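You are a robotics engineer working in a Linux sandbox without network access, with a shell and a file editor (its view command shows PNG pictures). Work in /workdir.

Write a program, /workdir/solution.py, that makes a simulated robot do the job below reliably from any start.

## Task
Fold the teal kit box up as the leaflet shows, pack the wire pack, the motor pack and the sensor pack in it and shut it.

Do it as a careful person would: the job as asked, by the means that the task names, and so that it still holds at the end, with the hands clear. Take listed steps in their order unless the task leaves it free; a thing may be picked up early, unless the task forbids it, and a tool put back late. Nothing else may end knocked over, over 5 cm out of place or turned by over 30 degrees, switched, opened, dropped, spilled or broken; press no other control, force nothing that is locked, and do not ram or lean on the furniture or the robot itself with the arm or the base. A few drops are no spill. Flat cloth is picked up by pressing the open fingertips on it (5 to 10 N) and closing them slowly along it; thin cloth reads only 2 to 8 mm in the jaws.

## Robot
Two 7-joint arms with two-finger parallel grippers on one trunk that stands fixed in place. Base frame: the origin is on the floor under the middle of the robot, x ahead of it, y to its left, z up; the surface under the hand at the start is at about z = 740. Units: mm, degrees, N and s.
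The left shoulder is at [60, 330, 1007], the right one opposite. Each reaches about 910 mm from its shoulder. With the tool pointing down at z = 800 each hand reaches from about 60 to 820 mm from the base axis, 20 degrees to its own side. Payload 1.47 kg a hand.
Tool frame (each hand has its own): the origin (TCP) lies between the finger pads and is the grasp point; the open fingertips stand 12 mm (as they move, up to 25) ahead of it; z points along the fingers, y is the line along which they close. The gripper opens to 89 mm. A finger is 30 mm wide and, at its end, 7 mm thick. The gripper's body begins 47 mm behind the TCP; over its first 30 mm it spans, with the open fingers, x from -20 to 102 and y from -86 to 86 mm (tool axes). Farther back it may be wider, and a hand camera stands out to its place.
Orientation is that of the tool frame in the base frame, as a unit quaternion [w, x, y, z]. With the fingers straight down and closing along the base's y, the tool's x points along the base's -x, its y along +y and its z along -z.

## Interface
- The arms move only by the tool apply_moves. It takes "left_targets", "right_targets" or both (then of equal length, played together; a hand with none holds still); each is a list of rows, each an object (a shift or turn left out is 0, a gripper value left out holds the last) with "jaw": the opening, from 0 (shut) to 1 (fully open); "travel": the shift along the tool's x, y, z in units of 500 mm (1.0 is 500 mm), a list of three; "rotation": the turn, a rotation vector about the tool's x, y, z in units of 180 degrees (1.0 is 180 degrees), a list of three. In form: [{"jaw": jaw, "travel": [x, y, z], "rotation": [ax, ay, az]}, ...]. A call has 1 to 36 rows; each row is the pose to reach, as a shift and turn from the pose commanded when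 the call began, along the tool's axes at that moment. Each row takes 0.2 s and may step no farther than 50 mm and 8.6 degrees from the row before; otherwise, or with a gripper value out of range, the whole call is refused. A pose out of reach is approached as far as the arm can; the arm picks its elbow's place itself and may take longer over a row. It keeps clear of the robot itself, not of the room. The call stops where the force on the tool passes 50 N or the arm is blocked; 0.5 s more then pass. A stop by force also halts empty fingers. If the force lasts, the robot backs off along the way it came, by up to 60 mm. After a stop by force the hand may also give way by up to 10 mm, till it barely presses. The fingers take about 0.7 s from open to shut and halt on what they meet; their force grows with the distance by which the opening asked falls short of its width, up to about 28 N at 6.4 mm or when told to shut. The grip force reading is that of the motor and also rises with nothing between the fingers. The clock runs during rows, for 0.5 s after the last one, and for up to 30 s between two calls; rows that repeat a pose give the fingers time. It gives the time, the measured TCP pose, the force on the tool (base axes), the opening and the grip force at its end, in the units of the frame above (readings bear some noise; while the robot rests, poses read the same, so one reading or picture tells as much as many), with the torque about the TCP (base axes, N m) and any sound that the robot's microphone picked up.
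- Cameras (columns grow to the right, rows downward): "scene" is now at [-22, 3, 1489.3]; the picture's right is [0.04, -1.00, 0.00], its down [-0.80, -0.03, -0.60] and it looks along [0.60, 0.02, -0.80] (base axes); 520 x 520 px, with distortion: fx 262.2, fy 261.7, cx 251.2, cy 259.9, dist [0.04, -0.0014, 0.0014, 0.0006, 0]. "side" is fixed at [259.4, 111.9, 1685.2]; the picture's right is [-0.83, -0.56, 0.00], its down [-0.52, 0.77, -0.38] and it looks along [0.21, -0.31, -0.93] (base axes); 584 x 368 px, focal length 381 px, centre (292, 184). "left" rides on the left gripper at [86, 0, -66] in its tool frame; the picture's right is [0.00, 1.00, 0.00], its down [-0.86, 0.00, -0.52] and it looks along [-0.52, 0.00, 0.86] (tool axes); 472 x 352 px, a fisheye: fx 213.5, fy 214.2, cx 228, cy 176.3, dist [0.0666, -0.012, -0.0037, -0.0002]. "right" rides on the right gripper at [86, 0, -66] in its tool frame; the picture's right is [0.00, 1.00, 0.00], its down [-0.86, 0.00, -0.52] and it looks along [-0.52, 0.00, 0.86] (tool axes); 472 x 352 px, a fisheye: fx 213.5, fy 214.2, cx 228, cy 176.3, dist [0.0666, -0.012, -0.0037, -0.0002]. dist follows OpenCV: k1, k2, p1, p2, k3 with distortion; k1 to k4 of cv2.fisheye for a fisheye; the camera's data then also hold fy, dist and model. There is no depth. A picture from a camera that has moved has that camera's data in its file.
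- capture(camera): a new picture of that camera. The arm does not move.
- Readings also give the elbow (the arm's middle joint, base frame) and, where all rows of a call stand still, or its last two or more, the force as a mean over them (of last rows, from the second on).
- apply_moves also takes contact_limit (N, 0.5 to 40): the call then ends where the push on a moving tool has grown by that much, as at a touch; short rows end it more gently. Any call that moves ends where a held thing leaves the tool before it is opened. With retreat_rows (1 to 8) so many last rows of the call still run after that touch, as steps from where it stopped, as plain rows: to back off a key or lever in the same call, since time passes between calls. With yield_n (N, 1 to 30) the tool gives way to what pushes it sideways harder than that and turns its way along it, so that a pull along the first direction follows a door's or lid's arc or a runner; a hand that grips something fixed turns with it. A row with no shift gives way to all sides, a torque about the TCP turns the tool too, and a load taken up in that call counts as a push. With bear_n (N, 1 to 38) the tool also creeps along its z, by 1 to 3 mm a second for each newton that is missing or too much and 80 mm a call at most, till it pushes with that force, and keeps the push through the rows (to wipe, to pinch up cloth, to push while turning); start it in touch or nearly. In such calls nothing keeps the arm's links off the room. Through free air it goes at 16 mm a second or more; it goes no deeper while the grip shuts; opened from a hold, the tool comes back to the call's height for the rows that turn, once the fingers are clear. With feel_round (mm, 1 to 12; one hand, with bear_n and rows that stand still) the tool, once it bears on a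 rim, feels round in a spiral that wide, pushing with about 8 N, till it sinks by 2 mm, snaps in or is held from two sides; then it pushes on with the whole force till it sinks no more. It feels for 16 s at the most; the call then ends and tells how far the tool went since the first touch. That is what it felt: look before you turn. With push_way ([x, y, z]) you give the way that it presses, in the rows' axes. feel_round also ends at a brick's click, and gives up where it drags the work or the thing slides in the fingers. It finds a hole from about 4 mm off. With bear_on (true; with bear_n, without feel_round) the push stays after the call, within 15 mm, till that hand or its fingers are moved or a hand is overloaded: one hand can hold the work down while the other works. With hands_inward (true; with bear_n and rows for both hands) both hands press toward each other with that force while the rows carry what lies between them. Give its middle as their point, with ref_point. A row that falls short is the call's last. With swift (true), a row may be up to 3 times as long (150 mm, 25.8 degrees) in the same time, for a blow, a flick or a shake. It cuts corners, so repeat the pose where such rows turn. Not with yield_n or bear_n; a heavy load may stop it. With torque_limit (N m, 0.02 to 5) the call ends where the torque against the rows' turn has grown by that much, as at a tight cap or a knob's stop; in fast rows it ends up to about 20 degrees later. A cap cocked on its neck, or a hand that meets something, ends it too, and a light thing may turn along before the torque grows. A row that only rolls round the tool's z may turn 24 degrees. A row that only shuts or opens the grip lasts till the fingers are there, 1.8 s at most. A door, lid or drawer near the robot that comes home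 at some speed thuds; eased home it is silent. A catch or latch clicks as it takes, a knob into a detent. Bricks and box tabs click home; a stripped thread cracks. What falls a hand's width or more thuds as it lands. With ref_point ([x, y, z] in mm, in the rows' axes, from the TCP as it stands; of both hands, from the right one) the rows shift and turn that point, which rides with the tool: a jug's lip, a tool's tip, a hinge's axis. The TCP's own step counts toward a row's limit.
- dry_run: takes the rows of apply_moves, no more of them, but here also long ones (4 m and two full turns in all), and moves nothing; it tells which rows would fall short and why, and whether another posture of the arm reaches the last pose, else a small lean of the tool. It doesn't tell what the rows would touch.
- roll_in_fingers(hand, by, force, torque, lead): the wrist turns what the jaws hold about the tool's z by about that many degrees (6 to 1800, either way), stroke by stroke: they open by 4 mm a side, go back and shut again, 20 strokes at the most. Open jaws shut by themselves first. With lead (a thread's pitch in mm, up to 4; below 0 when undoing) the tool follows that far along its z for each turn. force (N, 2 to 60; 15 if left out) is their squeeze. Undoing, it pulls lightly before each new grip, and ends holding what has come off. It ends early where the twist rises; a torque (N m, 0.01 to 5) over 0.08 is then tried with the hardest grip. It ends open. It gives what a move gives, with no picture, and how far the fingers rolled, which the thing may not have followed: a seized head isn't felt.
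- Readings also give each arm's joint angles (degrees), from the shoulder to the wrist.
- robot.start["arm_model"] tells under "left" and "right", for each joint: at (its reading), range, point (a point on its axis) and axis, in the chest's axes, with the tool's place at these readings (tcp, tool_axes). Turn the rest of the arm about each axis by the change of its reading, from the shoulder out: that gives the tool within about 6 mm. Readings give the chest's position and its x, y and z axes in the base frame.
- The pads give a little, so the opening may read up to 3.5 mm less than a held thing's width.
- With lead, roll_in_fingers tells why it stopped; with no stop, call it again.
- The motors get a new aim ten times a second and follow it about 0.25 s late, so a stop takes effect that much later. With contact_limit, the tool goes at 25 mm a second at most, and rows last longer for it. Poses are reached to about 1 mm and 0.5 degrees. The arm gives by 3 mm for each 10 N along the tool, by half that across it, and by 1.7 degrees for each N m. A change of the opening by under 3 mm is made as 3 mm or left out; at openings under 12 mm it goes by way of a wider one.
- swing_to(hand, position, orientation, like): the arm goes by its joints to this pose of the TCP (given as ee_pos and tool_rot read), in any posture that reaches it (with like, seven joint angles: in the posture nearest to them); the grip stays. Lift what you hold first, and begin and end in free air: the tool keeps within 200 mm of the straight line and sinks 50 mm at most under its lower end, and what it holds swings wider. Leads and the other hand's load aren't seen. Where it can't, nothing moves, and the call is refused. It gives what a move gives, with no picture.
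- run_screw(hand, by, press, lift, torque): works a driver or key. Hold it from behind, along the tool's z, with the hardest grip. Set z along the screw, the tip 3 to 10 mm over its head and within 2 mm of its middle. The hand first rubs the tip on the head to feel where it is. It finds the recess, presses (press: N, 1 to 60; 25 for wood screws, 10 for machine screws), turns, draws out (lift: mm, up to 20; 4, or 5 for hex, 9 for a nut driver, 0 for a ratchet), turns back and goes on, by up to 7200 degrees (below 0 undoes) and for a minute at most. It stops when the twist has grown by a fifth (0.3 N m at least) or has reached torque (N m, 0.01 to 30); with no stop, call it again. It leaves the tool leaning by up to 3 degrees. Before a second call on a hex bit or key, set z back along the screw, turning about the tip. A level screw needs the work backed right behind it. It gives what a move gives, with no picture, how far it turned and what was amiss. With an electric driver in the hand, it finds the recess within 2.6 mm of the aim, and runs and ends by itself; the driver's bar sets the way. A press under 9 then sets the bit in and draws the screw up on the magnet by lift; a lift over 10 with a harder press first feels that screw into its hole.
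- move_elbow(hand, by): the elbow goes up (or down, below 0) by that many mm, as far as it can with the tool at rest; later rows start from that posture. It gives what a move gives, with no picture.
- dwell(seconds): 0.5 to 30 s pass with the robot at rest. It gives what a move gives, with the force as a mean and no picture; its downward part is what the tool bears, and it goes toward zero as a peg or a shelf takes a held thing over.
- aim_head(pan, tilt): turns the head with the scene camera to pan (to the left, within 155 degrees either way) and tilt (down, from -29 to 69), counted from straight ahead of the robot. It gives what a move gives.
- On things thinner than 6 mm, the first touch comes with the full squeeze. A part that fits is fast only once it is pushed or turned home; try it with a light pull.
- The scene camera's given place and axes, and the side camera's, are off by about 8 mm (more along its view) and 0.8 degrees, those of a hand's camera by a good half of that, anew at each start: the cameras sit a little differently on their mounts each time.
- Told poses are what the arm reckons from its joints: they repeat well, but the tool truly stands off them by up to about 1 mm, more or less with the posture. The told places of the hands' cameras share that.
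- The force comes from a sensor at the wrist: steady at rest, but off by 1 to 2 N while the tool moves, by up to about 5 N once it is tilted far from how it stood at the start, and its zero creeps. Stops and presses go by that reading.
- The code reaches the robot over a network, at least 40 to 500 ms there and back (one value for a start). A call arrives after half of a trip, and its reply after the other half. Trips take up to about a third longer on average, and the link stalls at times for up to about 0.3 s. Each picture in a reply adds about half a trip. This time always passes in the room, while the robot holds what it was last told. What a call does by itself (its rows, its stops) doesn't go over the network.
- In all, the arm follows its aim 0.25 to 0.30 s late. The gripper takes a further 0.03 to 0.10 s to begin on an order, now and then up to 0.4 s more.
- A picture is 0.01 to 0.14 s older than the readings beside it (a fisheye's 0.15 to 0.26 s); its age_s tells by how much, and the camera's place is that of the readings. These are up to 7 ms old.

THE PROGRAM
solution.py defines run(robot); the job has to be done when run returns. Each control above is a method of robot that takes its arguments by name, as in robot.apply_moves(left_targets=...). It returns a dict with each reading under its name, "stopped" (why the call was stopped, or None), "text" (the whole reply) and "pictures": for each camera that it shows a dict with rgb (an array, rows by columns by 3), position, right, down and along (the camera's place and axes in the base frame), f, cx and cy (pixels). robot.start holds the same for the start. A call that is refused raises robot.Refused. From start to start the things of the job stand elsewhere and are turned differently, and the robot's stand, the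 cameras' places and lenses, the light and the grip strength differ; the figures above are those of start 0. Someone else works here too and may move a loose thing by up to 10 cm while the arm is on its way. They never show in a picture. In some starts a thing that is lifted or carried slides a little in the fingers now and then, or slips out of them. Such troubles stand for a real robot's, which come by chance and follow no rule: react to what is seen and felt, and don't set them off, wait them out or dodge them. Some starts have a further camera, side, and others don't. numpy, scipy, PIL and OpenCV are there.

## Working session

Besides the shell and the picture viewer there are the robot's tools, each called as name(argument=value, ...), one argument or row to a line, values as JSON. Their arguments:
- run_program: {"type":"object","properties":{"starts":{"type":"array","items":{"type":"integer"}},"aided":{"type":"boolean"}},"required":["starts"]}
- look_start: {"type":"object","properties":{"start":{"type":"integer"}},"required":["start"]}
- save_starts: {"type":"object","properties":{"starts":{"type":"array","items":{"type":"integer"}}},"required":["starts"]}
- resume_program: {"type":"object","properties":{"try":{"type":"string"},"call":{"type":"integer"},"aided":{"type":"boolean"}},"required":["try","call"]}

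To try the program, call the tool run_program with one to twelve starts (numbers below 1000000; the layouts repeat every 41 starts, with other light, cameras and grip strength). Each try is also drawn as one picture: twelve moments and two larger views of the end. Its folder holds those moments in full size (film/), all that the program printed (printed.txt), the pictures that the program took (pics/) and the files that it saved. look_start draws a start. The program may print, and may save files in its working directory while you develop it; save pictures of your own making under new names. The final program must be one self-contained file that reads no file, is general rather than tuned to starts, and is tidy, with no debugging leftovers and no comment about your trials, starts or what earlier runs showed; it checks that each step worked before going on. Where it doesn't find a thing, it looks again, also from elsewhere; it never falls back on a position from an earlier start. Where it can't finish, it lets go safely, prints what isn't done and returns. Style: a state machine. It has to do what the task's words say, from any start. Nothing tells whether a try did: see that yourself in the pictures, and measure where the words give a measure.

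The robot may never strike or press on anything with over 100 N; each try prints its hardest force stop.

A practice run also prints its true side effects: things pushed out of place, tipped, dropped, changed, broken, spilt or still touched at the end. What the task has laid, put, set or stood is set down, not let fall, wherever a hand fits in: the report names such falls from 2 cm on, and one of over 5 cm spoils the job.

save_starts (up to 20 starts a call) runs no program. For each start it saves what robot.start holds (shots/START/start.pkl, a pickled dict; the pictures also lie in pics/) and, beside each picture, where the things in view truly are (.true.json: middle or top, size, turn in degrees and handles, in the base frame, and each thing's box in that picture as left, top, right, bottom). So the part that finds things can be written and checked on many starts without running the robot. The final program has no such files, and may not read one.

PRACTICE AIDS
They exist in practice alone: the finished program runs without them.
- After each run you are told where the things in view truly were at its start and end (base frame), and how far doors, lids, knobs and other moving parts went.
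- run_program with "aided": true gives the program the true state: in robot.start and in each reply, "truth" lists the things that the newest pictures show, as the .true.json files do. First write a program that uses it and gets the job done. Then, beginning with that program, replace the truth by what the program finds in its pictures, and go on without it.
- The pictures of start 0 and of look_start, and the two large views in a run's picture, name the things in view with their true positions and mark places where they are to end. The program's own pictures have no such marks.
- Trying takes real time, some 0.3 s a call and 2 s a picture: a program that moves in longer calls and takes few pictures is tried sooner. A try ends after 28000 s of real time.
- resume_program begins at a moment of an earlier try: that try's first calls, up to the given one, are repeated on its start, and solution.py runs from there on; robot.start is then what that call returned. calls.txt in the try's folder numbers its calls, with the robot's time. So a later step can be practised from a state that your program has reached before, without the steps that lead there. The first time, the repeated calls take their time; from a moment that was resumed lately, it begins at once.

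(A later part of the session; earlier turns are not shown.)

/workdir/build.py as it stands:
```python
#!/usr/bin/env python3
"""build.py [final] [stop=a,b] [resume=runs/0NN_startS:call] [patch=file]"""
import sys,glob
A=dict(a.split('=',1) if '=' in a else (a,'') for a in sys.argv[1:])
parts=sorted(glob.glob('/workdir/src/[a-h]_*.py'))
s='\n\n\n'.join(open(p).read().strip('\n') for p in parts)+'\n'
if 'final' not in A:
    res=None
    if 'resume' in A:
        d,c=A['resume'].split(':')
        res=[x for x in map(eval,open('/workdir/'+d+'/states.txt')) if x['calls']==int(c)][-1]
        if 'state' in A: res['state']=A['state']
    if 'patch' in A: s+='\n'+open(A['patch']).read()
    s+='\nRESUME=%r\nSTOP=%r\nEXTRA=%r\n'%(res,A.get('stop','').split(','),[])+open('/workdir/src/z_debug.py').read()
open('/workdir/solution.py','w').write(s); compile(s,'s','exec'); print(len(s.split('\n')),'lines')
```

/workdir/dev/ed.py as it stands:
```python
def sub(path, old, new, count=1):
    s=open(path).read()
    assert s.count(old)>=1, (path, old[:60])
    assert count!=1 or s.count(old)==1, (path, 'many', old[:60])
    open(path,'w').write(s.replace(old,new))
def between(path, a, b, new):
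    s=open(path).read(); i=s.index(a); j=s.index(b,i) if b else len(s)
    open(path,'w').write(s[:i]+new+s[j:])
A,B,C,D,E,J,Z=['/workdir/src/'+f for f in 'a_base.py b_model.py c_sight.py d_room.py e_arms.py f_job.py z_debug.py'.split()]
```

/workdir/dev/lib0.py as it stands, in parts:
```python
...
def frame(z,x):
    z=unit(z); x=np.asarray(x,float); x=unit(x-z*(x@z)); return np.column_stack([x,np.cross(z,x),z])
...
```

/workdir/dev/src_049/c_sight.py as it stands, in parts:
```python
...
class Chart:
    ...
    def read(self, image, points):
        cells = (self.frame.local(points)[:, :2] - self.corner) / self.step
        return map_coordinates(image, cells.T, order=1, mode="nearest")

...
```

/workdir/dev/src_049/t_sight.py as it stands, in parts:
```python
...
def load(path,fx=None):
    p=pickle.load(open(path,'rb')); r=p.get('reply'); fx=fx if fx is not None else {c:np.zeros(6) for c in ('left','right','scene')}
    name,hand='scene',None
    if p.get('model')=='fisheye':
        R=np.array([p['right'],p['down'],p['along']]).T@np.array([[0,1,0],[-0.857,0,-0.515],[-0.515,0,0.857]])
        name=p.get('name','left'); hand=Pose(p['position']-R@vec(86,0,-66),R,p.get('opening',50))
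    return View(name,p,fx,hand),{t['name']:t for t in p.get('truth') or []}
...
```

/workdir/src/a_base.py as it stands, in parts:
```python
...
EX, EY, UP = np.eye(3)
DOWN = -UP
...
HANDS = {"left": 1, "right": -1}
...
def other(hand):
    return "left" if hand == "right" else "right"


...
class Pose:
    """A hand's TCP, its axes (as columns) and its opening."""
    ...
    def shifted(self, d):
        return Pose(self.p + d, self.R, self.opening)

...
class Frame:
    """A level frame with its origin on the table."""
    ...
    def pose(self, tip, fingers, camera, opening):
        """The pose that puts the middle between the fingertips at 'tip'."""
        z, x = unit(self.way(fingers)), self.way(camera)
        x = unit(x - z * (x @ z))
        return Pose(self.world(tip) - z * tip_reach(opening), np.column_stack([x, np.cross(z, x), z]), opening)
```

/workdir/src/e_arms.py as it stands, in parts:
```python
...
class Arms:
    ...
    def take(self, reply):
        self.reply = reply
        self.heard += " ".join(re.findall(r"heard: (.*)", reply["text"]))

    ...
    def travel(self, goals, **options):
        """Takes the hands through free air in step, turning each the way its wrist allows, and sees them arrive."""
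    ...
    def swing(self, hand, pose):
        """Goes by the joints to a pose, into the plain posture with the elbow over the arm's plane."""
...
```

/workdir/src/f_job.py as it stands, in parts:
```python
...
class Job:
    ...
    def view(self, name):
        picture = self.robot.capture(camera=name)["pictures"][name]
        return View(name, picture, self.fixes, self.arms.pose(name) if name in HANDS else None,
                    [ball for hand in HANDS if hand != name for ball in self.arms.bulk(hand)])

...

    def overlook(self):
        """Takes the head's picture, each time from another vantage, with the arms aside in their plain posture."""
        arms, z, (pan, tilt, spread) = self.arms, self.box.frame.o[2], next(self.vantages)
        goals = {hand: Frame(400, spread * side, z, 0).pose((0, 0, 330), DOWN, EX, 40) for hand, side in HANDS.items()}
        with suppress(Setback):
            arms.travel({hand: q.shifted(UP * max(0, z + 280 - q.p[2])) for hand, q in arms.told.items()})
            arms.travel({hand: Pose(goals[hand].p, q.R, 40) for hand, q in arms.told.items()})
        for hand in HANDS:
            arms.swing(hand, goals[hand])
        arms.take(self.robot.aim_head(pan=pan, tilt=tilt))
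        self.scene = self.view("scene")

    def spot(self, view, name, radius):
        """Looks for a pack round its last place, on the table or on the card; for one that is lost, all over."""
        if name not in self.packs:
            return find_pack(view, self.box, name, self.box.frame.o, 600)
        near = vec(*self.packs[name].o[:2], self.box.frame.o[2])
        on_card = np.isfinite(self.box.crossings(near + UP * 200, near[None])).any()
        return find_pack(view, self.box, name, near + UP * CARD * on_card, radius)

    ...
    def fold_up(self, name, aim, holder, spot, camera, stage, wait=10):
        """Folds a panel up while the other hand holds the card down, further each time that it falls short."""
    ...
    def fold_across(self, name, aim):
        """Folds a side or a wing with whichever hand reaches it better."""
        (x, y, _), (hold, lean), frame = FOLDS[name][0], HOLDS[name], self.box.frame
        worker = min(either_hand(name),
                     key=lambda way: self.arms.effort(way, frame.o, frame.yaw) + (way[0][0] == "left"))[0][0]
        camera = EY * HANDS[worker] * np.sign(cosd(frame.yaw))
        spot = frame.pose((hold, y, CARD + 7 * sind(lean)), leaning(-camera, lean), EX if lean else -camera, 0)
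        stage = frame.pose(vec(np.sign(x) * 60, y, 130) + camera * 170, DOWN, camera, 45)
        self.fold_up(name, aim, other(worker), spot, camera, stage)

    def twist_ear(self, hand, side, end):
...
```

```bash
cd /workdir && ./T 055_start105 330 352 | cut -c1-220; ./T 051_start105 362 374
```

```text
#331 L(-182 708 261) F(1 1 0) o41 e66 j(33 -66 -48 133 -44 100 -1) R(-88 -2 100) F(-1 0 1) o30 e-2 j(38 -12 -8 148 -3 44 122)  
#333 j(33 -66 -48 133 -44 100 -1) R(-88 -2 29) F(0 0 1) o30 e0 j(38 -1 -8 152 0 29 120)  
#334 j(33 -66 -48 133 -44 100 -1) R(-87 -2 29) F(-1 0 0) o3 e0 j(38 -1 -8 152 0 29 120)  
#335 j(33 -66 -48 133 -44 100 -1) R(-86 -2 29) F(-1 0 1) o3 e0 j(47 12 0 134 0 34 136)  
#336 j(33 -66 -48 133 -44 100 -1) R(-86 -2 29) F(0 0 1) o30 e0 j(47 12 0 134 0 34 136)  
#337 j(33 -66 -48 133 -44 100 -1) R(-87 -3 109) F(0 0 0) o30 e0 j(46 2 0 130 0 47 136)  
#338 L(2 84 179) F(1 1 0) o21 e1 j(50 -2 -21 125 10 53 113) R(1 -167 179) F(-1 0 1) o21 e-4 j(37 -10 -20 132 8 54 103)  
#341 L(-60 -36 129) F(1 1 0) o44 e-2 j(59 11 -11 117 2 53 137) R(59 -206 85) F(0 -1 1) o0 e6 j(32 10 -27 129 38 47 -22)  
#344 j(59 11 -11 117 2 53 137) R(59 -206 13) F(0 -1 0) o0 e12 j(32 21 -25 129 50 41 -33)  
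#345 j(59 11 -11 117 2 53 137) R(59 -205 10) F(0 -1 1) o0 e12 j(32 21 -25 129 51 41 -34)  
#346 j(59 11 -11 117 2 53 137) R(58 -206 3) F(-4 0 22) o0 e12 j(31 22 -24 129 53 40 -36)  
#347 j(59 11 -11 117 2 53 137) R(58 -206 3) F(-3 0 32) o0 e12 j(30 22 -24 129 54 40 -37)  
#348 j(59 11 -11 117 2 53 137) R(58 -206 2) F(-1 0 37) o0 e12 j(30 22 -24 129 54 39 -37)  
#349 L(-97 -165 109) F(1 1 0) o44 e-5 j(70 26 -11 100 1 53 150) j(30 22 -24 129 54 39 -37)  
#350 L(-97 -165 109) F(1 1 0) o44 e-5 j(70 26 -11 100 1 52 150) j(30 22 -24 129 54 39 -37)  
#351 L(-97 -165 109) F(1 1 0) o44 e-5 j(70 26 -11 100 1 52 150) j(30 22 -24 129 54 39 -37)  
#363 L(-60 -36 130) F(1 1 0) o45 e10 R(59 -207 85) F(0 0 1) o0 e-2  
#366 R(58 -206 12) F(-1 -1 1) o0 e-4  
#367 R(58 -206 9) F(0 -1 0) o0 e-4  
#368 R(57 -206 3) F(-3 0 20) o0 e-6  
#369 R(57 -206 3) F(-3 0 34) o0 e-6  
#370 L(-109 -206 102) F(1 1 0) o45 e23  
#372 L(-108 -206 7) F(1 1 0) o45 e23  
#373 L(-108 -206 3) F(0 2 3) o45 e23  
#374 L(-102 -206 3) F(0 0 2) o45 e19  
```

```bash
cd /workdir && python3 - <<'E'
exec(open('dev/ed.py').read())
between(J,'    def overlook(self):','    def spot(self','''    def unwind(self, spread=260):
        """Draws the arms up and aside into their plain posture, from which their elbows don't crowd each other."""
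        arms, z = self.arms, self.box.frame.o[2]
        goals = {hand: Frame(400, spread * side, z, 0).pose((0, 0, 330), DOWN, EX, 40) for hand, side in HANDS.items()}
        with suppress(Setback):
            arms.travel({hand: q.shifted(UP * max(0, z + 280 - q.p[2])) for hand, q in arms.told.items()})
            arms.travel({hand: Pose(goals[hand].p, q.R, 40) for hand, q in arms.told.items()})
        for hand in HANDS:
            arms.swing(hand, goals[hand])

    def overlook(self):
        """Takes the head's picture, each time from another vantage."""
        pan, tilt, spread = next(self.vantages)
        self.unwind(spread)
        self.arms.take(self.robot.aim_head(pan=pan, tilt=tilt))
        self.scene = self.view("scene")

''')
sub(J,'''        self.fold_up(name, aim, other(worker), spot, camera, stage)
''','''        self.unwind()
        self.fold_up(name, aim, other(worker), spot, camera, stage)
''')
E
./build.py
```

```text
1853 lines
```

```bash
cd /workdir && python3 - <<'E'
import pickle,glob
for d,a,b in (('051_start118',64,84),('051_start93',286,304),('051_start109',278,296)):
  print(d)
  for f in sorted(glob.glob('runs/%s/v*.pkl'%d)):
    n=int(f[-8:-4])
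    if a<n<b:
        D=pickle.load(open(f,'rb')); print(' ',n,D['name'],{k[0]:(*map(int,v['centre'][:2]),v['yaw']) for k,v in D['now'].items() if k.endswith('pack')})
E
./T 051_start118 68 73;./T 051_start93 292 296; ./T 051_start109 284 288
```

```text
051_start118
  65 left {'w': (313, 67, 87.0), 'm': (444, 60, -28.0), 's': (547, 79, -131.0)}
  66 right {'w': (313, 67, 87.0), 'm': (444, 60, -28.0), 's': (547, 79, -131.0)}
  69 left {'w': (313, 67, 87.0), 'm': (444, 60, -28.0), 's': (547, 79, -131.0)}
  79 scene {'w': (370, 41, 86.0), 'm': (444, 60, -28.0), 's': (547, 79, -131.0)}
  81 left {'w': (370, 41, 86.0), 'm': (444, 60, -28.0), 's': (547, 79, -131.0)}
  82 right {'w': (370, 41, 86.0), 'm': (444, 60, -28.0), 's': (547, 79, -131.0)}
051_start93
  289 left {'w': (489, 195, 1.0), 'm': (289, 205, 0.0), 's': (587, 146, -26.0)}
  290 right {'w': (489, 195, 1.0), 'm': (289, 205, 0.0), 's': (587, 146, -26.0)}
  292 left {'w': (489, 195, 1.0), 'm': (289, 205, 0.0), 's': (587, 146, -26.0)}
  302 scene {'w': (407, 208, -2.0), 'm': (289, 205, 0.0), 's': (587, 146, -26.0)}
051_start109
  281 left {'w': (450, -108, 90.0), 'm': (427, 217, -24.0), 's': (737, 186, -125.0)}
  282 right {'w': (450, -108, 90.0), 'm': (427, 217, -24.0), 's': (737, 186, -125.0)}
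  284 left {'w': (450, -108, 90.0), 'm': (427, 217, -24.0), 's': (737, 186, -125.0)}
  294 scene {'w': (450, -108, 90.0), 'm': (430, 147, -25.0), 's': (737, 186, -125.0)}
#68 L(-151 236 99) F(0 0 0) o67 e-5 R(-25 -378 260) F(0 -1 0) o41 e-27  
#70 L(-149 238 79) F(0 0 0) o60 e-4 R(-25 -378 260) F(0 -1 0) o41 e-27  
#71 L(-149 239 10) F(0 0 1) o60 e2  
#72 L(-149 239 11) F(0 -1 1) o60 e2  
#73 L(-149 239 150) F(0 -1 0) o60 e-7  
#293 L(136 224 79) F(0 0 0) o60 e3 R(-133 -515 259) F(1 1 0) o39 e-32  
#294 L(136 223 7) F(1 0 0) o60 e7  
#295 L(136 223 3) F(1 0 0) o30 e7  
#296 L(136 223 149) F(1 0 0) o30 e0  
#285 L(-67 325 80) F(0 0 0) o80 e1 R(-229 -449 260) F(1 -1 -1) o40 e-22  
#286 L(-67 326 11) F(0 0 0) o80 e-4  
#287 L(-67 326 3) F(0 0 0) o50 e-4  
#288 L(-67 327 150) F(0 0 0) o50 e6  
```

run_program(
  starts=[146,136,144,154,134,124,127,139,125,128,151,159],
  aided=true,
)

```text
start 146: the program ran to its end; ended at 1175 s after 617 calls; force stops 0; side effects: none; picture: runs/056_start146/film.png
truly, at the start (base frame, mm): teal kit box middle [457.0, -245.0, 741.0], turned -178.0 degrees; wire pack middle [650.0, 82.0, 749.0], turned -64.0 degrees; teal kit box inside top [457.0, -246.0, 743.0], turned -178.0 degrees; motor pack middle [400.0, 55.0, 751.0], turned 17.0 degrees; sensor pack middle [496.0, 21.0, 749.0], turned 11.0 degrees; teal kit box inner wall middle [453.0, -90.0, 741.0], turned to -0.0 degrees (shut 90.0, open 0.0); teal kit box right side middle [345.0, -248.0, 741.0], turned to -0.0 degrees (shut 90.0, open 0.0); teal kit box front wall middle [454.0, -147.0, 741.0], turned to -0.0 degrees (shut 90.0, open 0.0); teal kit box wall top middle [454.0, -118.0, 741.0], turned to -0.0 degrees (shut 90.0, open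 0.0); teal kit box right front ear middle [342.0, -150.0, 741.0], turned to -0.0 degrees (shut 90.0, open 0.0); teal kit box back wall middle [460.0, -342.0, 741.0], turned to -0.0 degrees (shut 90.0, open 0.0); teal kit box right back ear middle [348.0, -344.0, 741.0], turned to 0.0 degrees (shut 90.0, open 0.0); teal kit box left side middle [569.0, -242.0, 741.0], turned to -0.0 degrees (shut 90.0, open 0.0); teal kit box left front ear middle [566.0, -144.0, 741.0], turned to -0.0 degrees (shut 90.0, open 0.0); teal kit box left back ear middle [572.0, -338.0, 741.0], turned to 0.0 degrees (shut 90.0, open 0.0); ceiling light key middle [839.0, 0.0, 1100.0], slid to -0.0 (shut 0.0, open 2.0)
truly, at the end (base frame, mm): teal kit box middle [460.0, -7.0, 742.0], turned 179.0 degrees; wire pack middle [414.0, -7.0, 752.0], turned -90.0 degrees; teal kit box inside top [460.0, -9.0, 743.0], turned 179.0 degrees; motor pack middle [458.0, -6.0, 754.0], turned 90.0 degrees; sensor pack middle [508.0, -7.0, 752.0], turned 90.0 degrees; teal kit box wall top middle [461.0, 62.0, 793.0], turned to 83.1 degrees (shut 90.0, open 0.0); teal kit box inner wall middle [461.0, 58.0, 768.0], turned to 96.1 degrees (shut 90.0, open 0.0); teal kit box front wall middle [461.0, 65.0, 767.0], turned to 89.5 degrees (shut 90.0, open 0.0); teal kit box right front ear middle [403.0, 62.0, 767.0], turned to 89.6 degrees (shut 90.0, open 0.0); teal kit box left front ear middle [518.0, 61.0, 767.0], turned to 89.6 degrees (shut 90.0, open 0.0); teal kit box lid middle [458.0, -196.0, 741.0], turned to 0.0 degrees (shut 90.0, open 0.0); teal kit box right back ear middle [401.0, -79.0, 767.0], turned to 80.6 degrees (shut 90.0, open 0.0); teal kit box left back ear middle [517.0, -80.0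, 767.0], turned to 80.8 degrees (shut 90.0, open 0.0); teal kit box back wall middle [459.0, -104.0, 742.0], turned to -0.0 degrees (shut 90.0, open 0.0); teal kit box right side middle [373.0, -6.0, 767.0], turned to 89.7 degrees (shut 90.0, open 0.0); teal kit box left side middle [546.0, -8.0, 767.0], turned to 90.3 degrees (shut 90.0, open 0.0)
truly, parts that move: teal kit box inner wall turns from 90 (shut) to 0 (open) degrees: -0 at the start, -0 to 108.9 on the way, 96.1 at the end; teal kit box right side turns from 90 (shut) to 0 (open) degrees: -0 at the start, -0 to 147.4 on the way, 89.7 at the end; teal kit box front wall turns from 90 (shut) to 0 (open) degrees: -0 at the start, -0.1 to 90.5 on the way, 89.5 at the end; teal kit box wall top turns from 90 (shut) to 0 (open) degrees: -0 at the start, -0 to 141.5 on the way, 83.1 at the end; teal kit box right front ear turns from 90 (shut) to 0 (open) degrees: -0 at the start, -30.7 to 144.6 on the way, 89.6 at the end; teal kit box back wall turns from 90 (shut) to 0 (open) degrees: -0 at the start, -0.3 to 0.3 on the way, -0 at the end; teal kit box right back ear turns from 90 (shut) to 0 (open) degrees: 0 at the start, -30.6 to 145 on the way, 80.6 at the end; teal kit box left side turns from 90 (shut) to 0 (open) degrees: -0 at the start, -0 to 150.5 on the way, 90.3 at the end
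Setback in fold_wings: a hand can't get to its place
Setback in fold_wings: a hand can't get to its place
Setback in fold_wings: a hand can't get to its place
Setback in fold_wings: a hand can't get to its place
Setback in fold_wings: a hand can't get to its place
Setback in fold_wings: a hand can't get to its place
Setback in fold_wings: a hand can't get to its place
Setback in fold_wings: a hand can't get to its place
Setback in fold_wings: a hand can't get to its place
Setback in fold_wings: a hand can't get to its place
Not done: fold the lid's wings, fold the lid's flap, raise the back wall, shut the lid, see that it stays shut.

start 136: the program ran to its end; ended at 1157 s after 545 calls; force stops 0; side effects: none; picture: runs/056_start136/film.png
truly, at the start (base frame, mm): teal kit box middle [350.0, -269.0, 741.0], turned 174.0 degrees; wire pack middle [269.0, -21.0, 749.0], turned 84.0 degrees; teal kit box inside top [349.0, -271.0, 743.0], turned 174.0 degrees; motor pack middle [563.0, 5.0, 751.0], turned -145.0 degrees; sensor pack middle [379.0, 66.0, 749.0], turned 74.0 degrees; teal kit box inner wall middle [367.0, -116.0, 741.0], turned to -0.0 degrees (shut 90.0, open 0.0); ceiling light key middle [739.0, -50.0, 1100.0], slid to -0.0 (shut 0.0, open 2.0); teal kit box wall top middle [364.0, -144.0, 741.0], turned to -0.0 degrees (shut 90.0, open 0.0); teal kit box left front ear middle [472.0, -185.0, 741.0], turned to -0.0 degrees (shut 90.0, open 0.0); teal kit box front wall middle [361.0, -173.0, 741.0], turned to -0.0 degrees (shut 90.0, open 0.0); teal kit box left side middle [461.0, -282.0, 741.0], turned to -0.0 degrees (shut 90.0, open 0.0); teal kit box back wall middle [339.0, -366.0, 741.0], turned to -0.0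 degrees (shut 90.0, open 0.0); box leaflet middle [639.0, -297.0, 873.0], turned -93.0 degrees; teal kit box left back ear middle [450.0, -378.0, 741.0], turned to 0.0 degrees (shut 90.0, open 0.0); teal kit box right side middle [238.0, -257.0, 741.0], turned to -0.0 degrees (shut 90.0, open 0.0); teal kit box right front ear middle [249.0, -160.0, 741.0], turned to -0.0 degrees (shut 90.0, open 0.0)
truly, at the end (base frame, mm): teal kit box middle [402.0, -86.0, 742.0], turned 179.0 degrees; wire pack middle [355.0, -88.0, 752.0], turned 89.0 degrees; teal kit box inside top [402.0, -88.0, 743.0], turned 179.0 degrees; motor pack middle [398.0, -88.0, 754.0], turned 90.0 degrees; sensor pack middle [449.0, -85.0, 752.0], turned 89.0 degrees; teal kit box wall top middle [403.0, -18.0, 792.0], turned to 95.0 degrees (shut 90.0, open 0.0); teal kit box front wall middle [403.0, -14.0, 767.0], turned to 89.5 degrees (shut 90.0, open 0.0); teal kit box inner wall middle [403.0, -21.0, 767.0], turned to 84.2 degrees (shut 90.0, open 0.0); teal kit box lid flap middle [403.0, -26.0, 765.0], turned to 84.7 degrees (shut 90.0, open 0.0); teal kit box lid middle [402.0, -93.0, 789.0], turned to 95.0 degrees (shut 90.0, open 0.0); teal kit box right front ear middle [346.0, -17.0, 767.0], turned to 89.6 degrees (shut 90.0, open 0.0); teal kit box left front ear middle [460.0, -18.0, 767.0], turned to 89.6 degrees (shut 90.0, open 0.0); teal kit box right lid wing middle [320.0, -90.0, 770.0], turned to 89.0 degrees (shut 90.0, open 0.0); teal kit box left lid wing middle [484.0, -92.0, 770.0], turned to 89.6 degrees (shut 90.0, open 0.0); teal kit box right side middle [316.0, -85.0, 767.0], turned to 89.8 degrees (shut 90.0, open 0.0); teal kit box left side middle [489.0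, -87.0, 767.0], turned to 89.8 degrees (shut 90.0, open 0.0)
truly, parts that move: teal kit box inner wall turns from 90 (shut) to 0 (open) degrees: -0 at the start, -0.1 to 109 on the way, 84.2 at the end; ceiling light key slides from 0 (shut) to 2 (open) mm: -0 at the start, -0 to -0 on the way, -0 at the end; teal kit box wall top turns from 90 (shut) to 0 (open) degrees: -0 at the start, -0 to 140.3 on the way, 95 at the end; teal kit box left front ear turns from 90 (shut) to 0 (open) degrees: -0 at the start, -33.5 to 145.4 on the way, 89.6 at the end; teal kit box front wall turns from 90 (shut) to 0 (open) degrees: -0 at the start, -0.1 to 90.7 on the way, 89.5 at the end; teal kit box left side turns from 90 (shut) to 0 (open) degrees: -0 at the start, -0 to 148.1 on the way, 89.8 at the end; teal kit box back wall turns from 90 (shut) to 0 (open) degrees: -0 at the start, -0.9 to 90.5 on the way, 87.7 at the end; teal kit box left back ear turns from 90 (shut) to 0 (open) degrees: 0 at the start, -33.5 to 150.3 on the way, 89.5 at the end
The box is folded, packed and shut.

start 144: the program ran to its end; ended at 1208 s after 551 calls; force stops 0; side effects: none; picture: runs/056_start144/film.png
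truly, at the start (base frame, mm): teal kit box middle [377.0, -262.0, 741.0], turned -157.0 degrees; wire pack middle [336.0, 66.0, 749.0], turned -146.0 degrees; teal kit box inside top [378.0, -264.0, 743.0], turned -157.0 degrees; motor pack middle [455.0, 6.0, 751.0], turned 161.0 degrees; sensor pack middle [631.0, 22.0, 749.0], turned -63.0 degrees; teal kit box left lid wing middle [545.0, -401.0, 741.0], turned to 0.0 degrees (shut 90.0, open 0.0); teal kit box left back ear middle [518.0, -308.0, 741.0], turned to 0.0 degrees (shut 90.0, open 0.0); teal kit box back wall middle [415.0, -352.0, 741.0], turned to -0.0 degrees (shut 90.0, open 0.0); teal kit box lid middle [450.0, -437.0, 741.0], turned to -0.0 degrees (shut 90.0, open 0.0); box leaflet middle [692.0, -347.0, 873.0], turned -90.0 degrees; teal kit box lid flap middle [484.0, -517.0, 741.0], turned to 0.0 degrees (shut 90.0, open 0.0); teal kit box left side middle [481.0, -219.0, 741.0], turned to -0.0 degrees (shut 90.0, open 0.0); teal kit box left front ear middle [443.0, -129.0, 741.0], turned to -0.0 degrees (shut 90.0, open 0.0); teal kit box right lid wing middle [358.0, -478.0, 741.0], turned to 0.0 degrees (shut 90.0, open 0.0); teal kit box right back ear middle [311.0, -394.0, 741.0], turned to 0.0 degrees (shut 90.0, open 0.0); ceiling light key middle [789.0, -50.0, 1100.0], slid to -0.0 (shut 0.0, open 2.0)
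truly, at the end (base frame, mm): teal kit box middle [418.0, 6.0, 741.0], turned -179.0 degrees; wire pack middle [372.0, 4.0, 752.0], turned -89.0 degrees; teal kit box inside top [418.0, 4.0, 743.0], turned -179.0 degrees; motor pack middle [419.0, 6.0, 754.0], turned -89.0 degrees; sensor pack middle [467.0, 7.0, 752.0], turned -90.0 degrees; teal kit box wall top middle [417.0, 75.0, 792.0], turned to 91.5 degrees (shut 90.0, open 0.0); teal kit box front wall middle [417.0, 78.0, 767.0], turned to 89.4 degrees (shut 90.0, open 0.0); teal kit box inner wall middle [417.0, 71.0, 767.0], turned to 87.7 degrees (shut 90.0, open 0.0); teal kit box lid middle [418.0, -1.0, 789.0], turned to 95.0 degrees (shut 90.0, open 0.0); teal kit box lid flap middle [417.0, 66.0, 765.0], turned to 84.7 degrees (shut 90.0, open 0.0); teal kit box left front ear middle [474.0, 75.0, 767.0], turned to 89.6 degrees (shut 90.0, open 0.0); teal kit box right front ear middle [359.0, 74.0, 767.0], turned to 89.6 degrees (shut 90.0, open 0.0); teal kit box left lid wing middle [500.0, 2.0, 770.0], turned to 89.8 degrees (shut 90.0, open 0.0); teal kit box right lid wing middle [335.0, 0.0, 770.0], turned to 89.2 degrees (shut 90.0, open 0.0); teal kit box left side middle [504.0, 7.0, 767.0], turned to 89.7 degrees (shut 90.0, open 0.0); teal kit box right side middle [331.0, 5.0, 767.0], turned to 89.7 degrees (shut 90.0, open 0.0)
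truly, parts that move: teal kit box left lid wing turns from 90 (shut) to 0 (open) degrees: 0 at the start, 0 to 152.4 on the way, 89.8 at the end; teal kit box left back ear turns from 90 (shut) to 0 (open) degrees: 0 at the start, -41.1 to 144.4 on the way, 89.5 at the end; teal kit box back wall turns from 90 (shut) to 0 (open) degrees: -0 at the start, -3.8 to 90.5 on the way, 87.7 at the end; teal kit box lid turns from 90 (shut) to 0 (open) degrees: -0 at the start, -0.2 to 95 on the way, 95 at the end; teal kit box lid flap turns from 90 (shut) to 0 (open) degrees: 0 at the start, 0 to 110.9 on the way, 84.7 at the end; teal kit box left side turns from 90 (shut) to 0 (open) degrees: -0 at the start, -0 to 149.9 on the way, 89.7 at the end; teal kit box left front ear turns from 90 (shut) to 0 (open) degrees: -0 at the start, -41.2 to 150.8 on the way, 89.6 at the end; teal kit box right lid wing turns from 90 (shut) to 0 (open) degrees: 0 at the start, 0 to 152.2 on the way, 89.2 at the end
The box is folded, packed and shut.

start 154: the program ran to its end; ended at 1282 s after 653 calls; force stops 0; side effects: none; picture: runs/056_start154/film.png
truly, at the start (base frame, mm): teal kit box middle [480.0, -242.0, 741.0], turned -179.0 degrees; wire pack middle [390.0, 42.0, 749.0], turned -38.0 degrees; teal kit box inside top [480.0, -243.0, 743.0], turned -179.0 degrees; motor pack middle [526.0, 11.0, 751.0], turned -130.0 degrees; sensor pack middle [680.0, 5.0, 749.0], turned -11.0 degrees; teal kit box back wall middle [481.0, -339.0, 741.0], turned to -0.0 degrees (shut 90.0, open 0.0); teal kit box right back ear middle [369.0, -340.0, 741.0], turned to 0.0 degrees (shut 90.0, open 0.0); teal kit box right side middle [368.0, -243.0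, 741.0], turned to -0.0 degrees (shut 90.0, open 0.0); teal kit box lid middle [483.0, -431.0, 741.0], turned to -0.0 degrees (shut 90.0, open 0.0); teal kit box right lid wing middle [382.0, -436.0, 741.0], turned to 0.0 degrees (shut 90.0, open 0.0); teal kit box left back ear middle [593.0, -336.0, 741.0], turned to 0.0 degrees (shut 90.0, open 0.0); teal kit box left lid wing middle [584.0, -432.0, 741.0], turned to 0.0 degrees (shut 90.0, open 0.0); teal kit box left side middle [592.0, -240.0, 741.0], turned to -0.0 degrees (shut 90.0, open 0.0); teal kit box front wall middle [478.0, -144.0, 741.0], turned to -0.0 degrees (shut 90.0, open 0.0); teal kit box lid flap middle [485.0, -518.0, 741.0], turned to 0.0 degrees (shut 90.0, open 0.0); teal kit box right front ear middle [366.0, -146.0, 741.0], turned to -0.0 degrees (shut 90.0, open 0.0)
truly, at the end (base frame, mm): teal kit box middle [455.0, 9.0, 741.0], turned -179.0 degrees; wire pack middle [407.0, 9.0, 752.0], turned -89.0 degrees; teal kit box inside top [455.0, 8.0, 743.0], turned -179.0 degrees; motor pack middle [453.0, 9.0, 754.0], turned -89.0 degrees; sensor pack middle [503.0, 10.0, 752.0], turned 92.0 degrees; teal kit box wall top middle [453.0, 78.0, 792.0], turned to 91.2 degrees (shut 90.0, open 0.0); teal kit box front wall middle [453.0, 81.0, 767.0], turned to 89.4 degrees (shut 90.0, open 0.0); teal kit box inner wall middle [453.0, 74.0, 767.0], turned to 88.0 degrees (shut 90.0, open 0.0); teal kit box lid flap middle [453.0, 70.0, 766.0], turned to 84.9 degrees (shut 90.0, open 0.0); teal kit box lid middle [455.0, 2.0, 790.0], turned to 94.8 degrees (shut 90.0, open 0.0); teal kit box right front ear middle [396.0, 77.0, 767.0], turned to 89.6 degrees (shut 90.0, open 0.0);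 teal kit box left front ear middle [510.0, 79.0, 767.0], turned to 89.6 degrees (shut 90.0, open 0.0); teal kit box right lid wing middle [372.0, 3.0, 770.0], turned to 88.8 degrees (shut 90.0, open 0.0); teal kit box right side middle [368.0, 7.0, 767.0], turned to 89.7 degrees (shut 90.0, open 0.0); teal kit box left lid wing middle [537.0, 7.0, 770.0], turned to 90.3 degrees (shut 90.0, open 0.0); teal kit box left side middle [541.0, 12.0, 767.0], turned to 89.7 degrees (shut 90.0, open 0.0)
truly, parts that move: teal kit box back wall turns from 90 (shut) to 0 (open) degrees: -0 at the start, -0.3 to 90.5 on the way, 87.7 at the end; teal kit box right back ear turns from 90 (shut) to 0 (open) degrees: 0 at the start, -27.9 to 145.2 on the way, 89.5 at the end; teal kit box right side turns from 90 (shut) to 0 (open) degrees: -0 at the start, -0 to 146.6 on the way, 89.7 at the end; teal kit box lid turns from 90 (shut) to 0 (open) degrees: -0 at the start, -0.1 to 94.8 on the way, 94.8 at the end; teal kit box right lid wing turns from 90 (shut) to 0 (open) degrees: 0 at the start, 0 to 150.2 on the way, 88.8 at the end; teal kit box left back ear turns from 90 (shut) to 0 (open) degrees: 0 at the start, -43.1 to 144.9 on the way, 89.5 at the end; teal kit box left lid wing turns from 90 (shut) to 0 (open) degrees: 0 at the start, 0 to 153.1 on the way, 90.3 at the end; teal kit box left side turns from 90 (shut) to 0 (open) degrees: -0 at the start, -0 to 150.4 on the way, 89.7 at the end
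Setback in fold_wings: a hand can't get to its place
Setback in fold_wings: a hand can't get to its place
Setback in fold_wings: a hand can't get to its place
Setback in fold_wings: a hand can't get to its place
The box is folded, packed and shut.

start 134: the program ran to its end; ended at 1199 s after 560 calls; force stops 0; side effects: none; picture: runs/056_start134/film.png
truly, at the start (base frame, mm): teal kit box middle [380.0, -181.0, 741.0], turned -179.0 degrees; wire pack middle [353.0, 98.0, 749.0], turned -83.0 degrees; teal kit box inside top [380.0, -182.0, 743.0], turned -179.0 degrees; motor pack middle [432.0, 79.0, 751.0], turned 48.0 degrees; sensor pack middle [587.0, 146.0, 749.0], turned -26.0 degrees; box leaflet middle [631.0, -239.0, 873.0], turned -93.0 degrees; teal kit box back wall middle [383.0, -278.0, 741.0], turned to -0.0 degrees (shut 90.0, open 0.0); teal kit box left back ear middle [495.0, -275.0, 741.0], turned to 0.0 degrees (shut 90.0, open 0.0); teal kit box left side middle [492.0, -178.0, 741.0], turned to -0.0 degrees (shut 90.0, open 0.0); teal kit box lid middle [385.0, -370.0, 741.0], turned to -0.0 degrees (shut 90.0, open 0.0); teal kit box left lid wing middle [486.0, -370.0, 741.0], turned to 0.0 degrees (shut 90.0, open 0.0); teal kit box right back ear middle [271.0, -280.0, 741.0], turned to 0.0 degrees (shut 90.0, open 0.0); teal kit box front wall middle [378.0, -83.0, 741.0], turned to -0.0 degrees (shut 90.0, open 0.0); teal kit box right side middle [268.0, -183.0, 741.0], turned to -0.0 degrees (shut 90.0, open 0.0); teal kit box left front ear middle [490.0, -80.0, 741.0], turned to -0.0 degrees (shut 90.0, open 0.0); teal kit box wall top middle [377.0, -54.0, 741.0], turned to -0.0 degrees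 (shut 90.0, open 0.0)
truly, at the end (base frame, mm): teal kit box middle [416.0, -47.0, 741.0], turned 180.0 degrees; wire pack middle [369.0, -47.0, 752.0], turned -91.0 degrees; teal kit box inside top [416.0, -49.0, 743.0], turned 180.0 degrees; motor pack middle [416.0, -46.0, 754.0], turned -90.0 degrees; sensor pack middle [468.0, -45.0, 752.0], turned -90.0 degrees; teal kit box wall top middle [417.0, 22.0, 792.0], turned to 91.1 degrees (shut 90.0, open 0.0); teal kit box front wall middle [417.0, 25.0, 767.0], turned to 89.4 degrees (shut 90.0, open 0.0); teal kit box inner wall middle [417.0, 18.0, 767.0], turned to 88.1 degrees (shut 90.0, open 0.0); teal kit box lid flap middle [417.0, 13.0, 766.0], turned to 85.2 degrees (shut 90.0, open 0.0); teal kit box lid middle [416.0, -54.0, 790.0], turned to 94.5 degrees (shut 90.0, open 0.0); teal kit box left front ear middle [474.0, 21.0, 767.0], turned to 89.6 degrees (shut 90.0, open 0.0); teal kit box right front ear middle [359.0, 22.0, 767.0], turned to 89.6 degrees (shut 90.0, open 0.0); teal kit box left lid wing middle [498.0, -52.0, 771.0], turned to 90.0 degrees (shut 90.0, open 0.0); teal kit box right lid wing middle [334.0, -51.0, 771.0], turned to 88.4 degrees (shut 90.0, open 0.0); teal kit box left side middle [503.0, -47.0, 767.0], turned to 89.6 degrees (shut 90.0, open 0.0); teal kit box right side middle [330.0, -47.0, 767.0], turned to 89.6 degrees (shut 90.0, open 0.0)
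truly, parts that move: teal kit box back wall turns from 90 (shut) to 0 (open) degrees: -0 at the start, -0.3 to 90.5 on the way, 87.7 at the end; teal kit box left back ear turns from 90 (shut) to 0 (open) degrees: 0 at the start, -41 to 144.5 on the way, 89.5 at the end; teal kit box left side turns from 90 (shut) to 0 (open) degrees: -0 at the start, -0 to 149.9 on the way, 89.6 at the end; teal kit box lid turns from 90 (shut) to 0 (open) degrees: -0 at the start, -0.4 to 94.5 on the way, 94.5 at the end; teal kit box left lid wing turns from 90 (shut) to 0 (open) degrees: 0 at the start, 0 to 152.6 on the way, 90 at the end; teal kit box right back ear turns from 90 (shut) to 0 (open) degrees: 0 at the start, -38.3 to 146.1 on the way, 89.5 at the end; teal kit box front wall turns from 90 (shut) to 0 (open) degrees: -0 at the start, -0.1 to 90.5 on the way, 89.4 at the end; teal kit box right side turns from 90 (shut) to 0 (open) degrees: -0 at the start, -0 to 149.1 on the way, 89.6 at the end
Setback in fold_sides: stopped in row 7 (right hand): the held thing left the tool; the commanded pose is now the measured one
The box is folded, packed and shut.

start 124: the program ran to its end; ended at 1336 s after 602 calls; force stops 0; side effects: none; picture: runs/056_start124/film.png
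truly, at the start (base frame, mm): teal kit box middle [639.0, -108.0, 741.0], turned -166.0 degrees; wire pack middle [368.0, 58.0, 749.0], turned 1.0 degrees; teal kit box inside top [639.0, -109.0, 743.0], turned -166.0 degrees; motor pack middle [432.0, -7.0, 751.0], turned 42.0 degrees; sensor pack middle [522.0, 158.0, 749.0], turned 118.0 degrees; teal kit box right back ear middle [553.0, -229.0, 741.0], turned to 0.0 degrees (shut 90.0, open 0.0); teal kit box right side middle [530.0, -135.0, 741.0], turned to -0.0 degrees (shut 90.0, open 0.0); teal kit box right lid wing middle [587.0, -319.0, 741.0], turned to 0.0 degrees (shut 90.0, open 0.0); teal kit box right front ear middle [506.0, -40.0, 741.0], turned to -0.0 degrees (shut 90.0, open 0.0); teal kit box back wall middle [662.0, -202.0, 741.0], turned to -0.0 degrees (shut 90.0, open 0.0); teal kit box lid middle [685.0, -291.0, 741.0], turned to -0.0 degrees (shut 90.0, open 0.0); teal kit box inner wall middle [601.0, 42.0, 741.0], turned to -0.0 degrees (shut 90.0, open 0.0); teal kit box wall top middle [608.0, 15.0, 741.0], turned to -0.0 degrees (shut 90.0, open 0.0); teal kit box front wall middle [615.0, -13.0, 741.0], turned to -0.0 degrees (shut 90.0, open 0.0); teal kit box lid flap middle [706.0, -376.0, 741.0], turned to 0.0 degrees (shut 90.0, open 0.0); teal kit box left back ear middle [771.0, -174.0, 741.0], turned to 0.0 degrees (shut 90.0, open 0.0)
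truly, at the end (base frame, mm): teal kit box middle [482.0, 95.0, 741.0], turned -154.0 degrees; wire pack middle [440.0, 75.0, 752.0], turned -64.0 degrees; teal kit box inside top [483.0, 93.0, 743.0], turned -154.0 degrees; motor pack middle [482.0, 96.0, 754.0], turned 116.0 degrees; sensor pack middle [527.0, 115.0, 752.0], turned -64.0 degrees; teal kit box wall top middle [452.0, 156.0, 792.0], turned to 92.4 degrees (shut 90.0, open 0.0); teal kit box right front ear middle [400.0, 131.0, 767.0], turned to 89.6 degrees (shut 90.0, open 0.0); teal kit box front wall middle [450.0, 159.0, 767.0], turned to 89.4 degrees (shut 90.0, open 0.0); teal kit box inner wall middle [453.0, 153.0, 767.0], turned to 86.8 degrees (shut 90.0, open 0.0); teal kit box lid flap middle [455.0, 149.0, 767.0], turned to 85.3 degrees (shut 90.0, open 0.0); teal kit box lid middle [485.0, 89.0, 790.0], turned to 94.4 degrees (shut 90.0, open 0.0); teal kit box right lid wing middle [410.0, 54.0, 771.0], turned to 88.6 degrees (shut 90.0, open 0.0); teal kit box left front ear middle [503.0, 182.0, 767.0], turned to 89.6 degrees (shut 90.0, open 0.0); teal kit box right side middle [405.0, 56.0, 767.0], turned to 89.6 degrees (shut 90.0, open 0.0); teal kit box left lid wing middle [557.0, 127.0, 771.0], turned to 92.9 degrees (shut 90.0, open 0.0); teal kit box left side middle [560.0, 133.0, 767.0], turned to 89.6 degrees (shut 90.0, open 0.0)
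truly, parts that move: teal kit box right back ear turns from 90 (shut) to 0 (open) degrees: 0 at the start, -28.4 to 145 on the way, 89.5 at the end; teal kit box right side turns from 90 (shut) to 0 (open) degrees: -0 at the start, -0 to 146.9 on the way, 89.6 at the end; teal kit box right lid wing turns from 90 (shut) to 0 (open) degrees: 0 at the start, 0 to 149.9 on the way, 88.6 at the end; teal kit box right front ear turns from 90 (shut) to 0 (open) degrees: -0 at the start, -28.5 to 146.1 on the way, 89.6 at the end; teal kit box back wall turns from 90 (shut) to 0 (open) degrees: -0 at the start, -1.1 to 90.5 on the way, 87.7 at the end; teal kit box lid turns from 90 (shut) to 0 (open) degrees: -0 at the start, -0.2 to 94.4 on the way, 94.4 at the end; teal kit box inner wall turns from 90 (shut) to 0 (open) degrees: -0 at the start, -0 to 109.9 on the way, 86.8 at the end; teal kit box wall top turns from 90 (shut) to 0 (open) degrees: -0 at the start, -0 to 145.9 on the way, 92.4 at the end
The box is folded, packed and shut.

start 127: the program ran to its end; ended at 1162 s after 586 calls; force stops 3, the hardest at 50 N; side effects: none; picture: runs/056_start127/film.png
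truly, at the start (base frame, mm): teal kit box middle [429.0, -30.0, 741.0], turned -174.0 degrees; wire pack middle [366.0, 233.0, 749.0], turned 128.0 degrees; teal kit box inside top [429.0, -31.0, 743.0], turned -174.0 degrees; motor pack middle [526.0, 251.0, 751.0], turned -37.0 degrees; sensor pack middle [625.0, 259.0, 749.0], turned 125.0 degrees; teal kit box left side middle [540.0, -18.0, 741.0], turned to -0.0 degrees (shut 90.0, open 0.0); teal kit box back wall middle [439.0, -126.0, 741.0], turned to -0.0 degrees (shut 90.0, open 0.0); teal kit box front wall middle [418.0, 67.0, 741.0], turned to -0.0 degrees (shut 90.0, open 0.0); teal kit box left back ear middle [551.0, -114.0, 741.0], turned to 0.0 degrees (shut 90.0, open 0.0); teal kit box left front ear middle [530.0, 79.0, 741.0], turned to -0.0 degrees (shut 90.0, open 0.0); teal kit box wall top middle [415.0, 96.0, 741.0], turned to -0.0 degrees (shut 90.0, open 0.0); box leaflet middle [687.0, -130.0, 873.0], turned -91.0 degrees; teal kit box right side middle [317.0, -42.0, 741.0], turned to -0.0 degrees (shut 90.0, open 0.0); teal kit box inner wall middle [412.0, 124.0, 741.0], turned to -0.0 degrees (shut 90.0, open 0.0); teal kit box right back ear middle [328.0, -138.0, 741.0], turned to 0.0 degrees (shut 90.0, open 0.0); teal kit box right front ear middle [307.0, 55.0, 741.0], turned to -0.0 degrees (shut 90.0, open 0.0)
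truly, at the end (base frame, mm): teal kit box middle [426.0, 0.0, 741.0], turned -179.0 degrees; wire pack middle [381.0, 1.0, 752.0], turned 90.0 degrees; teal kit box inside top [426.0, -2.0, 743.0], turned -179.0 degrees; motor pack middle [426.0, -1.0, 754.0], turned -89.0 degrees; sensor pack middle [477.0, 0.0, 752.0], turned 91.0 degrees; teal kit box wall top middle [425.0, 68.0, 792.0], turned to 94.9 degrees (shut 90.0, open 0.0); teal kit box front wall middle [425.0, 71.0, 767.0], turned to 89.5 degrees (shut 90.0, open 0.0); teal kit box inner wall middle [425.0, 64.0, 767.0], turned to 84.3 degrees (shut 90.0, open 0.0); teal kit box lid flap middle [425.0, 60.0, 766.0], turned to 84.9 degrees (shut 90.0, open 0.0); teal kit box lid middle [426.0, -7.0, 790.0], turned to 94.8 degrees (shut 90.0, open 0.0); teal kit box left front ear middle [483.0, 69.0, 767.0], turned to 89.6 degrees (shut 90.0, open 0.0); teal kit box right front ear middle [368.0, 68.0, 767.0], turned to 89.6 degrees (shut 90.0, open 0.0); teal kit box left lid wing middle [509.0, -4.0, 770.0], turned to 88.0 degrees (shut 90.0, open 0.0); teal kit box right lid wing middle [344.0, -6.0, 770.0], turned to 89.7 degrees (shut 90.0, open 0.0); teal kit box left side middle [513.0, 0.0, 767.0], turned to 89.8 degrees (shut 90.0, open 0.0); teal kit box right side middle [339.0, -1.0, 767.0], turned to 89.8 degrees (shut 90.0, open 0.0)
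truly, parts that move: teal kit box left side turns from 90 (shut) to 0 (open) degrees: -0 at the start, -0 to 155.4 on the way, 89.8 at the end; teal kit box back wall turns from 90 (shut) to 0 (open) degrees: -0 at the start, -0.6 to 90.5 on the way, 87.7 at the end; teal kit box front wall turns from 90 (shut) to 0 (open) degrees: -0 at the start, -0.2 to 90.7 on the way, 89.5 at the end; teal kit box left back ear turns from 90 (shut) to 0 (open) degrees: 0 at the start, -60.8 to 145.5 on the way, 89.5 at the end; teal kit box left front ear turns from 90 (shut) to 0 (open) degrees: -0 at the start, -60.9 to 145.7 on the way, 89.6 at the end; teal kit box wall top turns from 90 (shut) to 0 (open) degrees: -0 at the start, -0 to 141.3 on the way, 94.9 at the end; teal kit box right side turns from 90 (shut) to 0 (open) degrees: -0 at the start, -0 to 148.9 on the way, 89.8 at the end; teal kit box inner wall turns from 90 (shut) to 0 (open) degrees: -0 at the start, -0 to 109.1 on the way, 84.3 at the end
Setback in fold_sides: stopped in row 8 (right hand): the force on the tool passed its limit at 50 N (the readings are from after the stop); the commanded pose is now the measured one
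Setback in fold_sides: stopped in row 9 (right hand): the force on the tool passed its limit at 50 N (the readings are from after the stop); the commanded pose is now the measured one
Setback in fold_sides: stopped in row 9 (right hand): the force on the tool passed its limit at 50 N (the readings are from after the stop); the commanded pose is now the measured one
The box is folded, packed and shut.

start 139: the program ran to its end; ended at 1106 s after 549 calls; force stops 0; side effects: none; picture: runs/056_start139/film.png
truly, at the start (base frame, mm): teal kit box middle [344.0, -104.0, 741.0], turned -157.0 degrees; wire pack middle [380.0, 196.0, 749.0], turned 171.0 degrees; teal kit box inside top [345.0, -106.0, 743.0], turned -157.0 degrees; motor pack middle [292.0, 154.0, 751.0], turned 106.0 degrees; sensor pack middle [556.0, 69.0, 749.0], turned 85.0 degrees; teal kit box back wall middle [382.0, -194.0, 742.0], turned to 0.0 degrees (shut 90.0, open 0.0); teal kit box left back ear middle [485.0, -150.0, 742.0], turned to 0.0 degrees (shut 90.0, open 0.0); box leaflet middle [644.0, -249.0, 873.0], turned -91.0 degrees; teal kit box lid middle [418.0, -279.0, 741.0], turned to -0.0 degrees (shut 90.0, open 0.0); teal kit box left lid wing middle [513.0, -242.0, 741.0], turned to 0.0 degrees (shut 90.0, open 0.0); teal kit box left side middle [448.0, -61.0, 741.0], turned to 0.0 degrees (shut 90.0, open 0.0); teal kit box right back ear middle [279.0, -237.0, 742.0], turned to 0.0 degrees (shut 90.0, open 0.0); teal kit box right lid wing middle [326.0, -321.0, 741.0], turned to 0.0 degrees (shut 90.0, open 0.0); teal kit box lid flap middle [452.0, -359.0, 741.0], turned to 0.0 degrees (shut 90.0, open 0.0); teal kit box right side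 middle [241.0, -148.0, 741.0], turned to 0.0 degrees (shut 90.0, open 0.0); teal kit box front wall middle [306.0, -15.0, 741.0], turned to -0.0 degrees (shut 90.0, open 0.0)
truly, at the end (base frame, mm): teal kit box middle [422.0, -26.0, 741.0], turned 180.0 degrees; wire pack middle [377.0, -25.0, 752.0], turned 90.0 degrees; teal kit box inside top [422.0, -27.0, 743.0], turned 180.0 degrees; motor pack middle [424.0, -25.0, 754.0], turned 90.0 degrees; sensor pack middle [475.0, -25.0, 752.0], turned 90.0 degrees; teal kit box wall top middle [422.0, 43.0, 792.0], turned to 94.4 degrees (shut 90.0, open 0.0); teal kit box front wall middle [422.0, 46.0, 767.0], turned to 89.5 degrees (shut 90.0, open 0.0); teal kit box inner wall middle [422.0, 39.0, 767.0], turned to 84.8 degrees (shut 90.0, open 0.0); teal kit box lid middle [422.0, -33.0, 789.0], turned to 94.9 degrees (shut 90.0, open 0.0); teal kit box lid flap middle [422.0, 35.0, 765.0], turned to 84.7 degrees (shut 90.0, open 0.0); teal kit box left front ear middle [479.0, 43.0, 767.0], turned to 89.6 degrees (shut 90.0, open 0.0); teal kit box right front ear middle [365.0, 43.0, 767.0], turned to 89.6 degrees (shut 90.0, open 0.0); teal kit box right lid wing middle [340.0, -30.0, 770.0], turned to 89.8 degrees (shut 90.0, open 0.0); teal kit box left lid wing middle [504.0, -31.0, 770.0], turned to 88.4 degrees (shut 90.0, open 0.0); teal kit box left side middle [509.0, -26.0, 767.0], turned to 89.7 degrees (shut 90.0, open 0.0); teal kit box right side middle [335.0, -25.0, 767.0], turned to 89.7 degrees (shut 90.0, open 0.0)
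truly, parts that move: teal kit box back wall turns from 90 (shut) to 0 (open) degrees: 0 at the start, -1.2 to 90.5 on the way, 87.7 at the end; teal kit box left back ear turns from 90 (shut) to 0 (open) degrees: 0 at the start, -27.9 to 151.1 on the way, 89.5 at the end; teal kit box lid turns from 90 (shut) to 0 (open) degrees: -0 at the start, -1.6 to 94.9 on the way, 94.9 at the end; teal kit box left lid wing turns from 90 (shut) to 0 (open) degrees: 0 at the start, 0 to 151.3 on the way, 88.4 at the end; teal kit box left side turns from 90 (shut) to 0 (open) degrees: 0 at the start, 0 to 146.8 on the way, 89.7 at the end; teal kit box right back ear turns from 90 (shut) to 0 (open) degrees: 0 at the start, -29.3 to 143.8 on the way, 89.5 at the end; teal kit box right lid wing turns from 90 (shut) to 0 (open) degrees: 0 at the start, 0 to 158.5 on the way, 89.8 at the end; teal kit box lid flap turns from 90 (shut) to 0 (open) degrees: 0 at the start, 0 to 110.9 on the way, 84.7 at the end
The box is folded, packed and shut.

start 125: the program ran to its end; ended at 1026 s after 522 calls; force stops 0; side effects: none; picture: runs/056_start125/film.png
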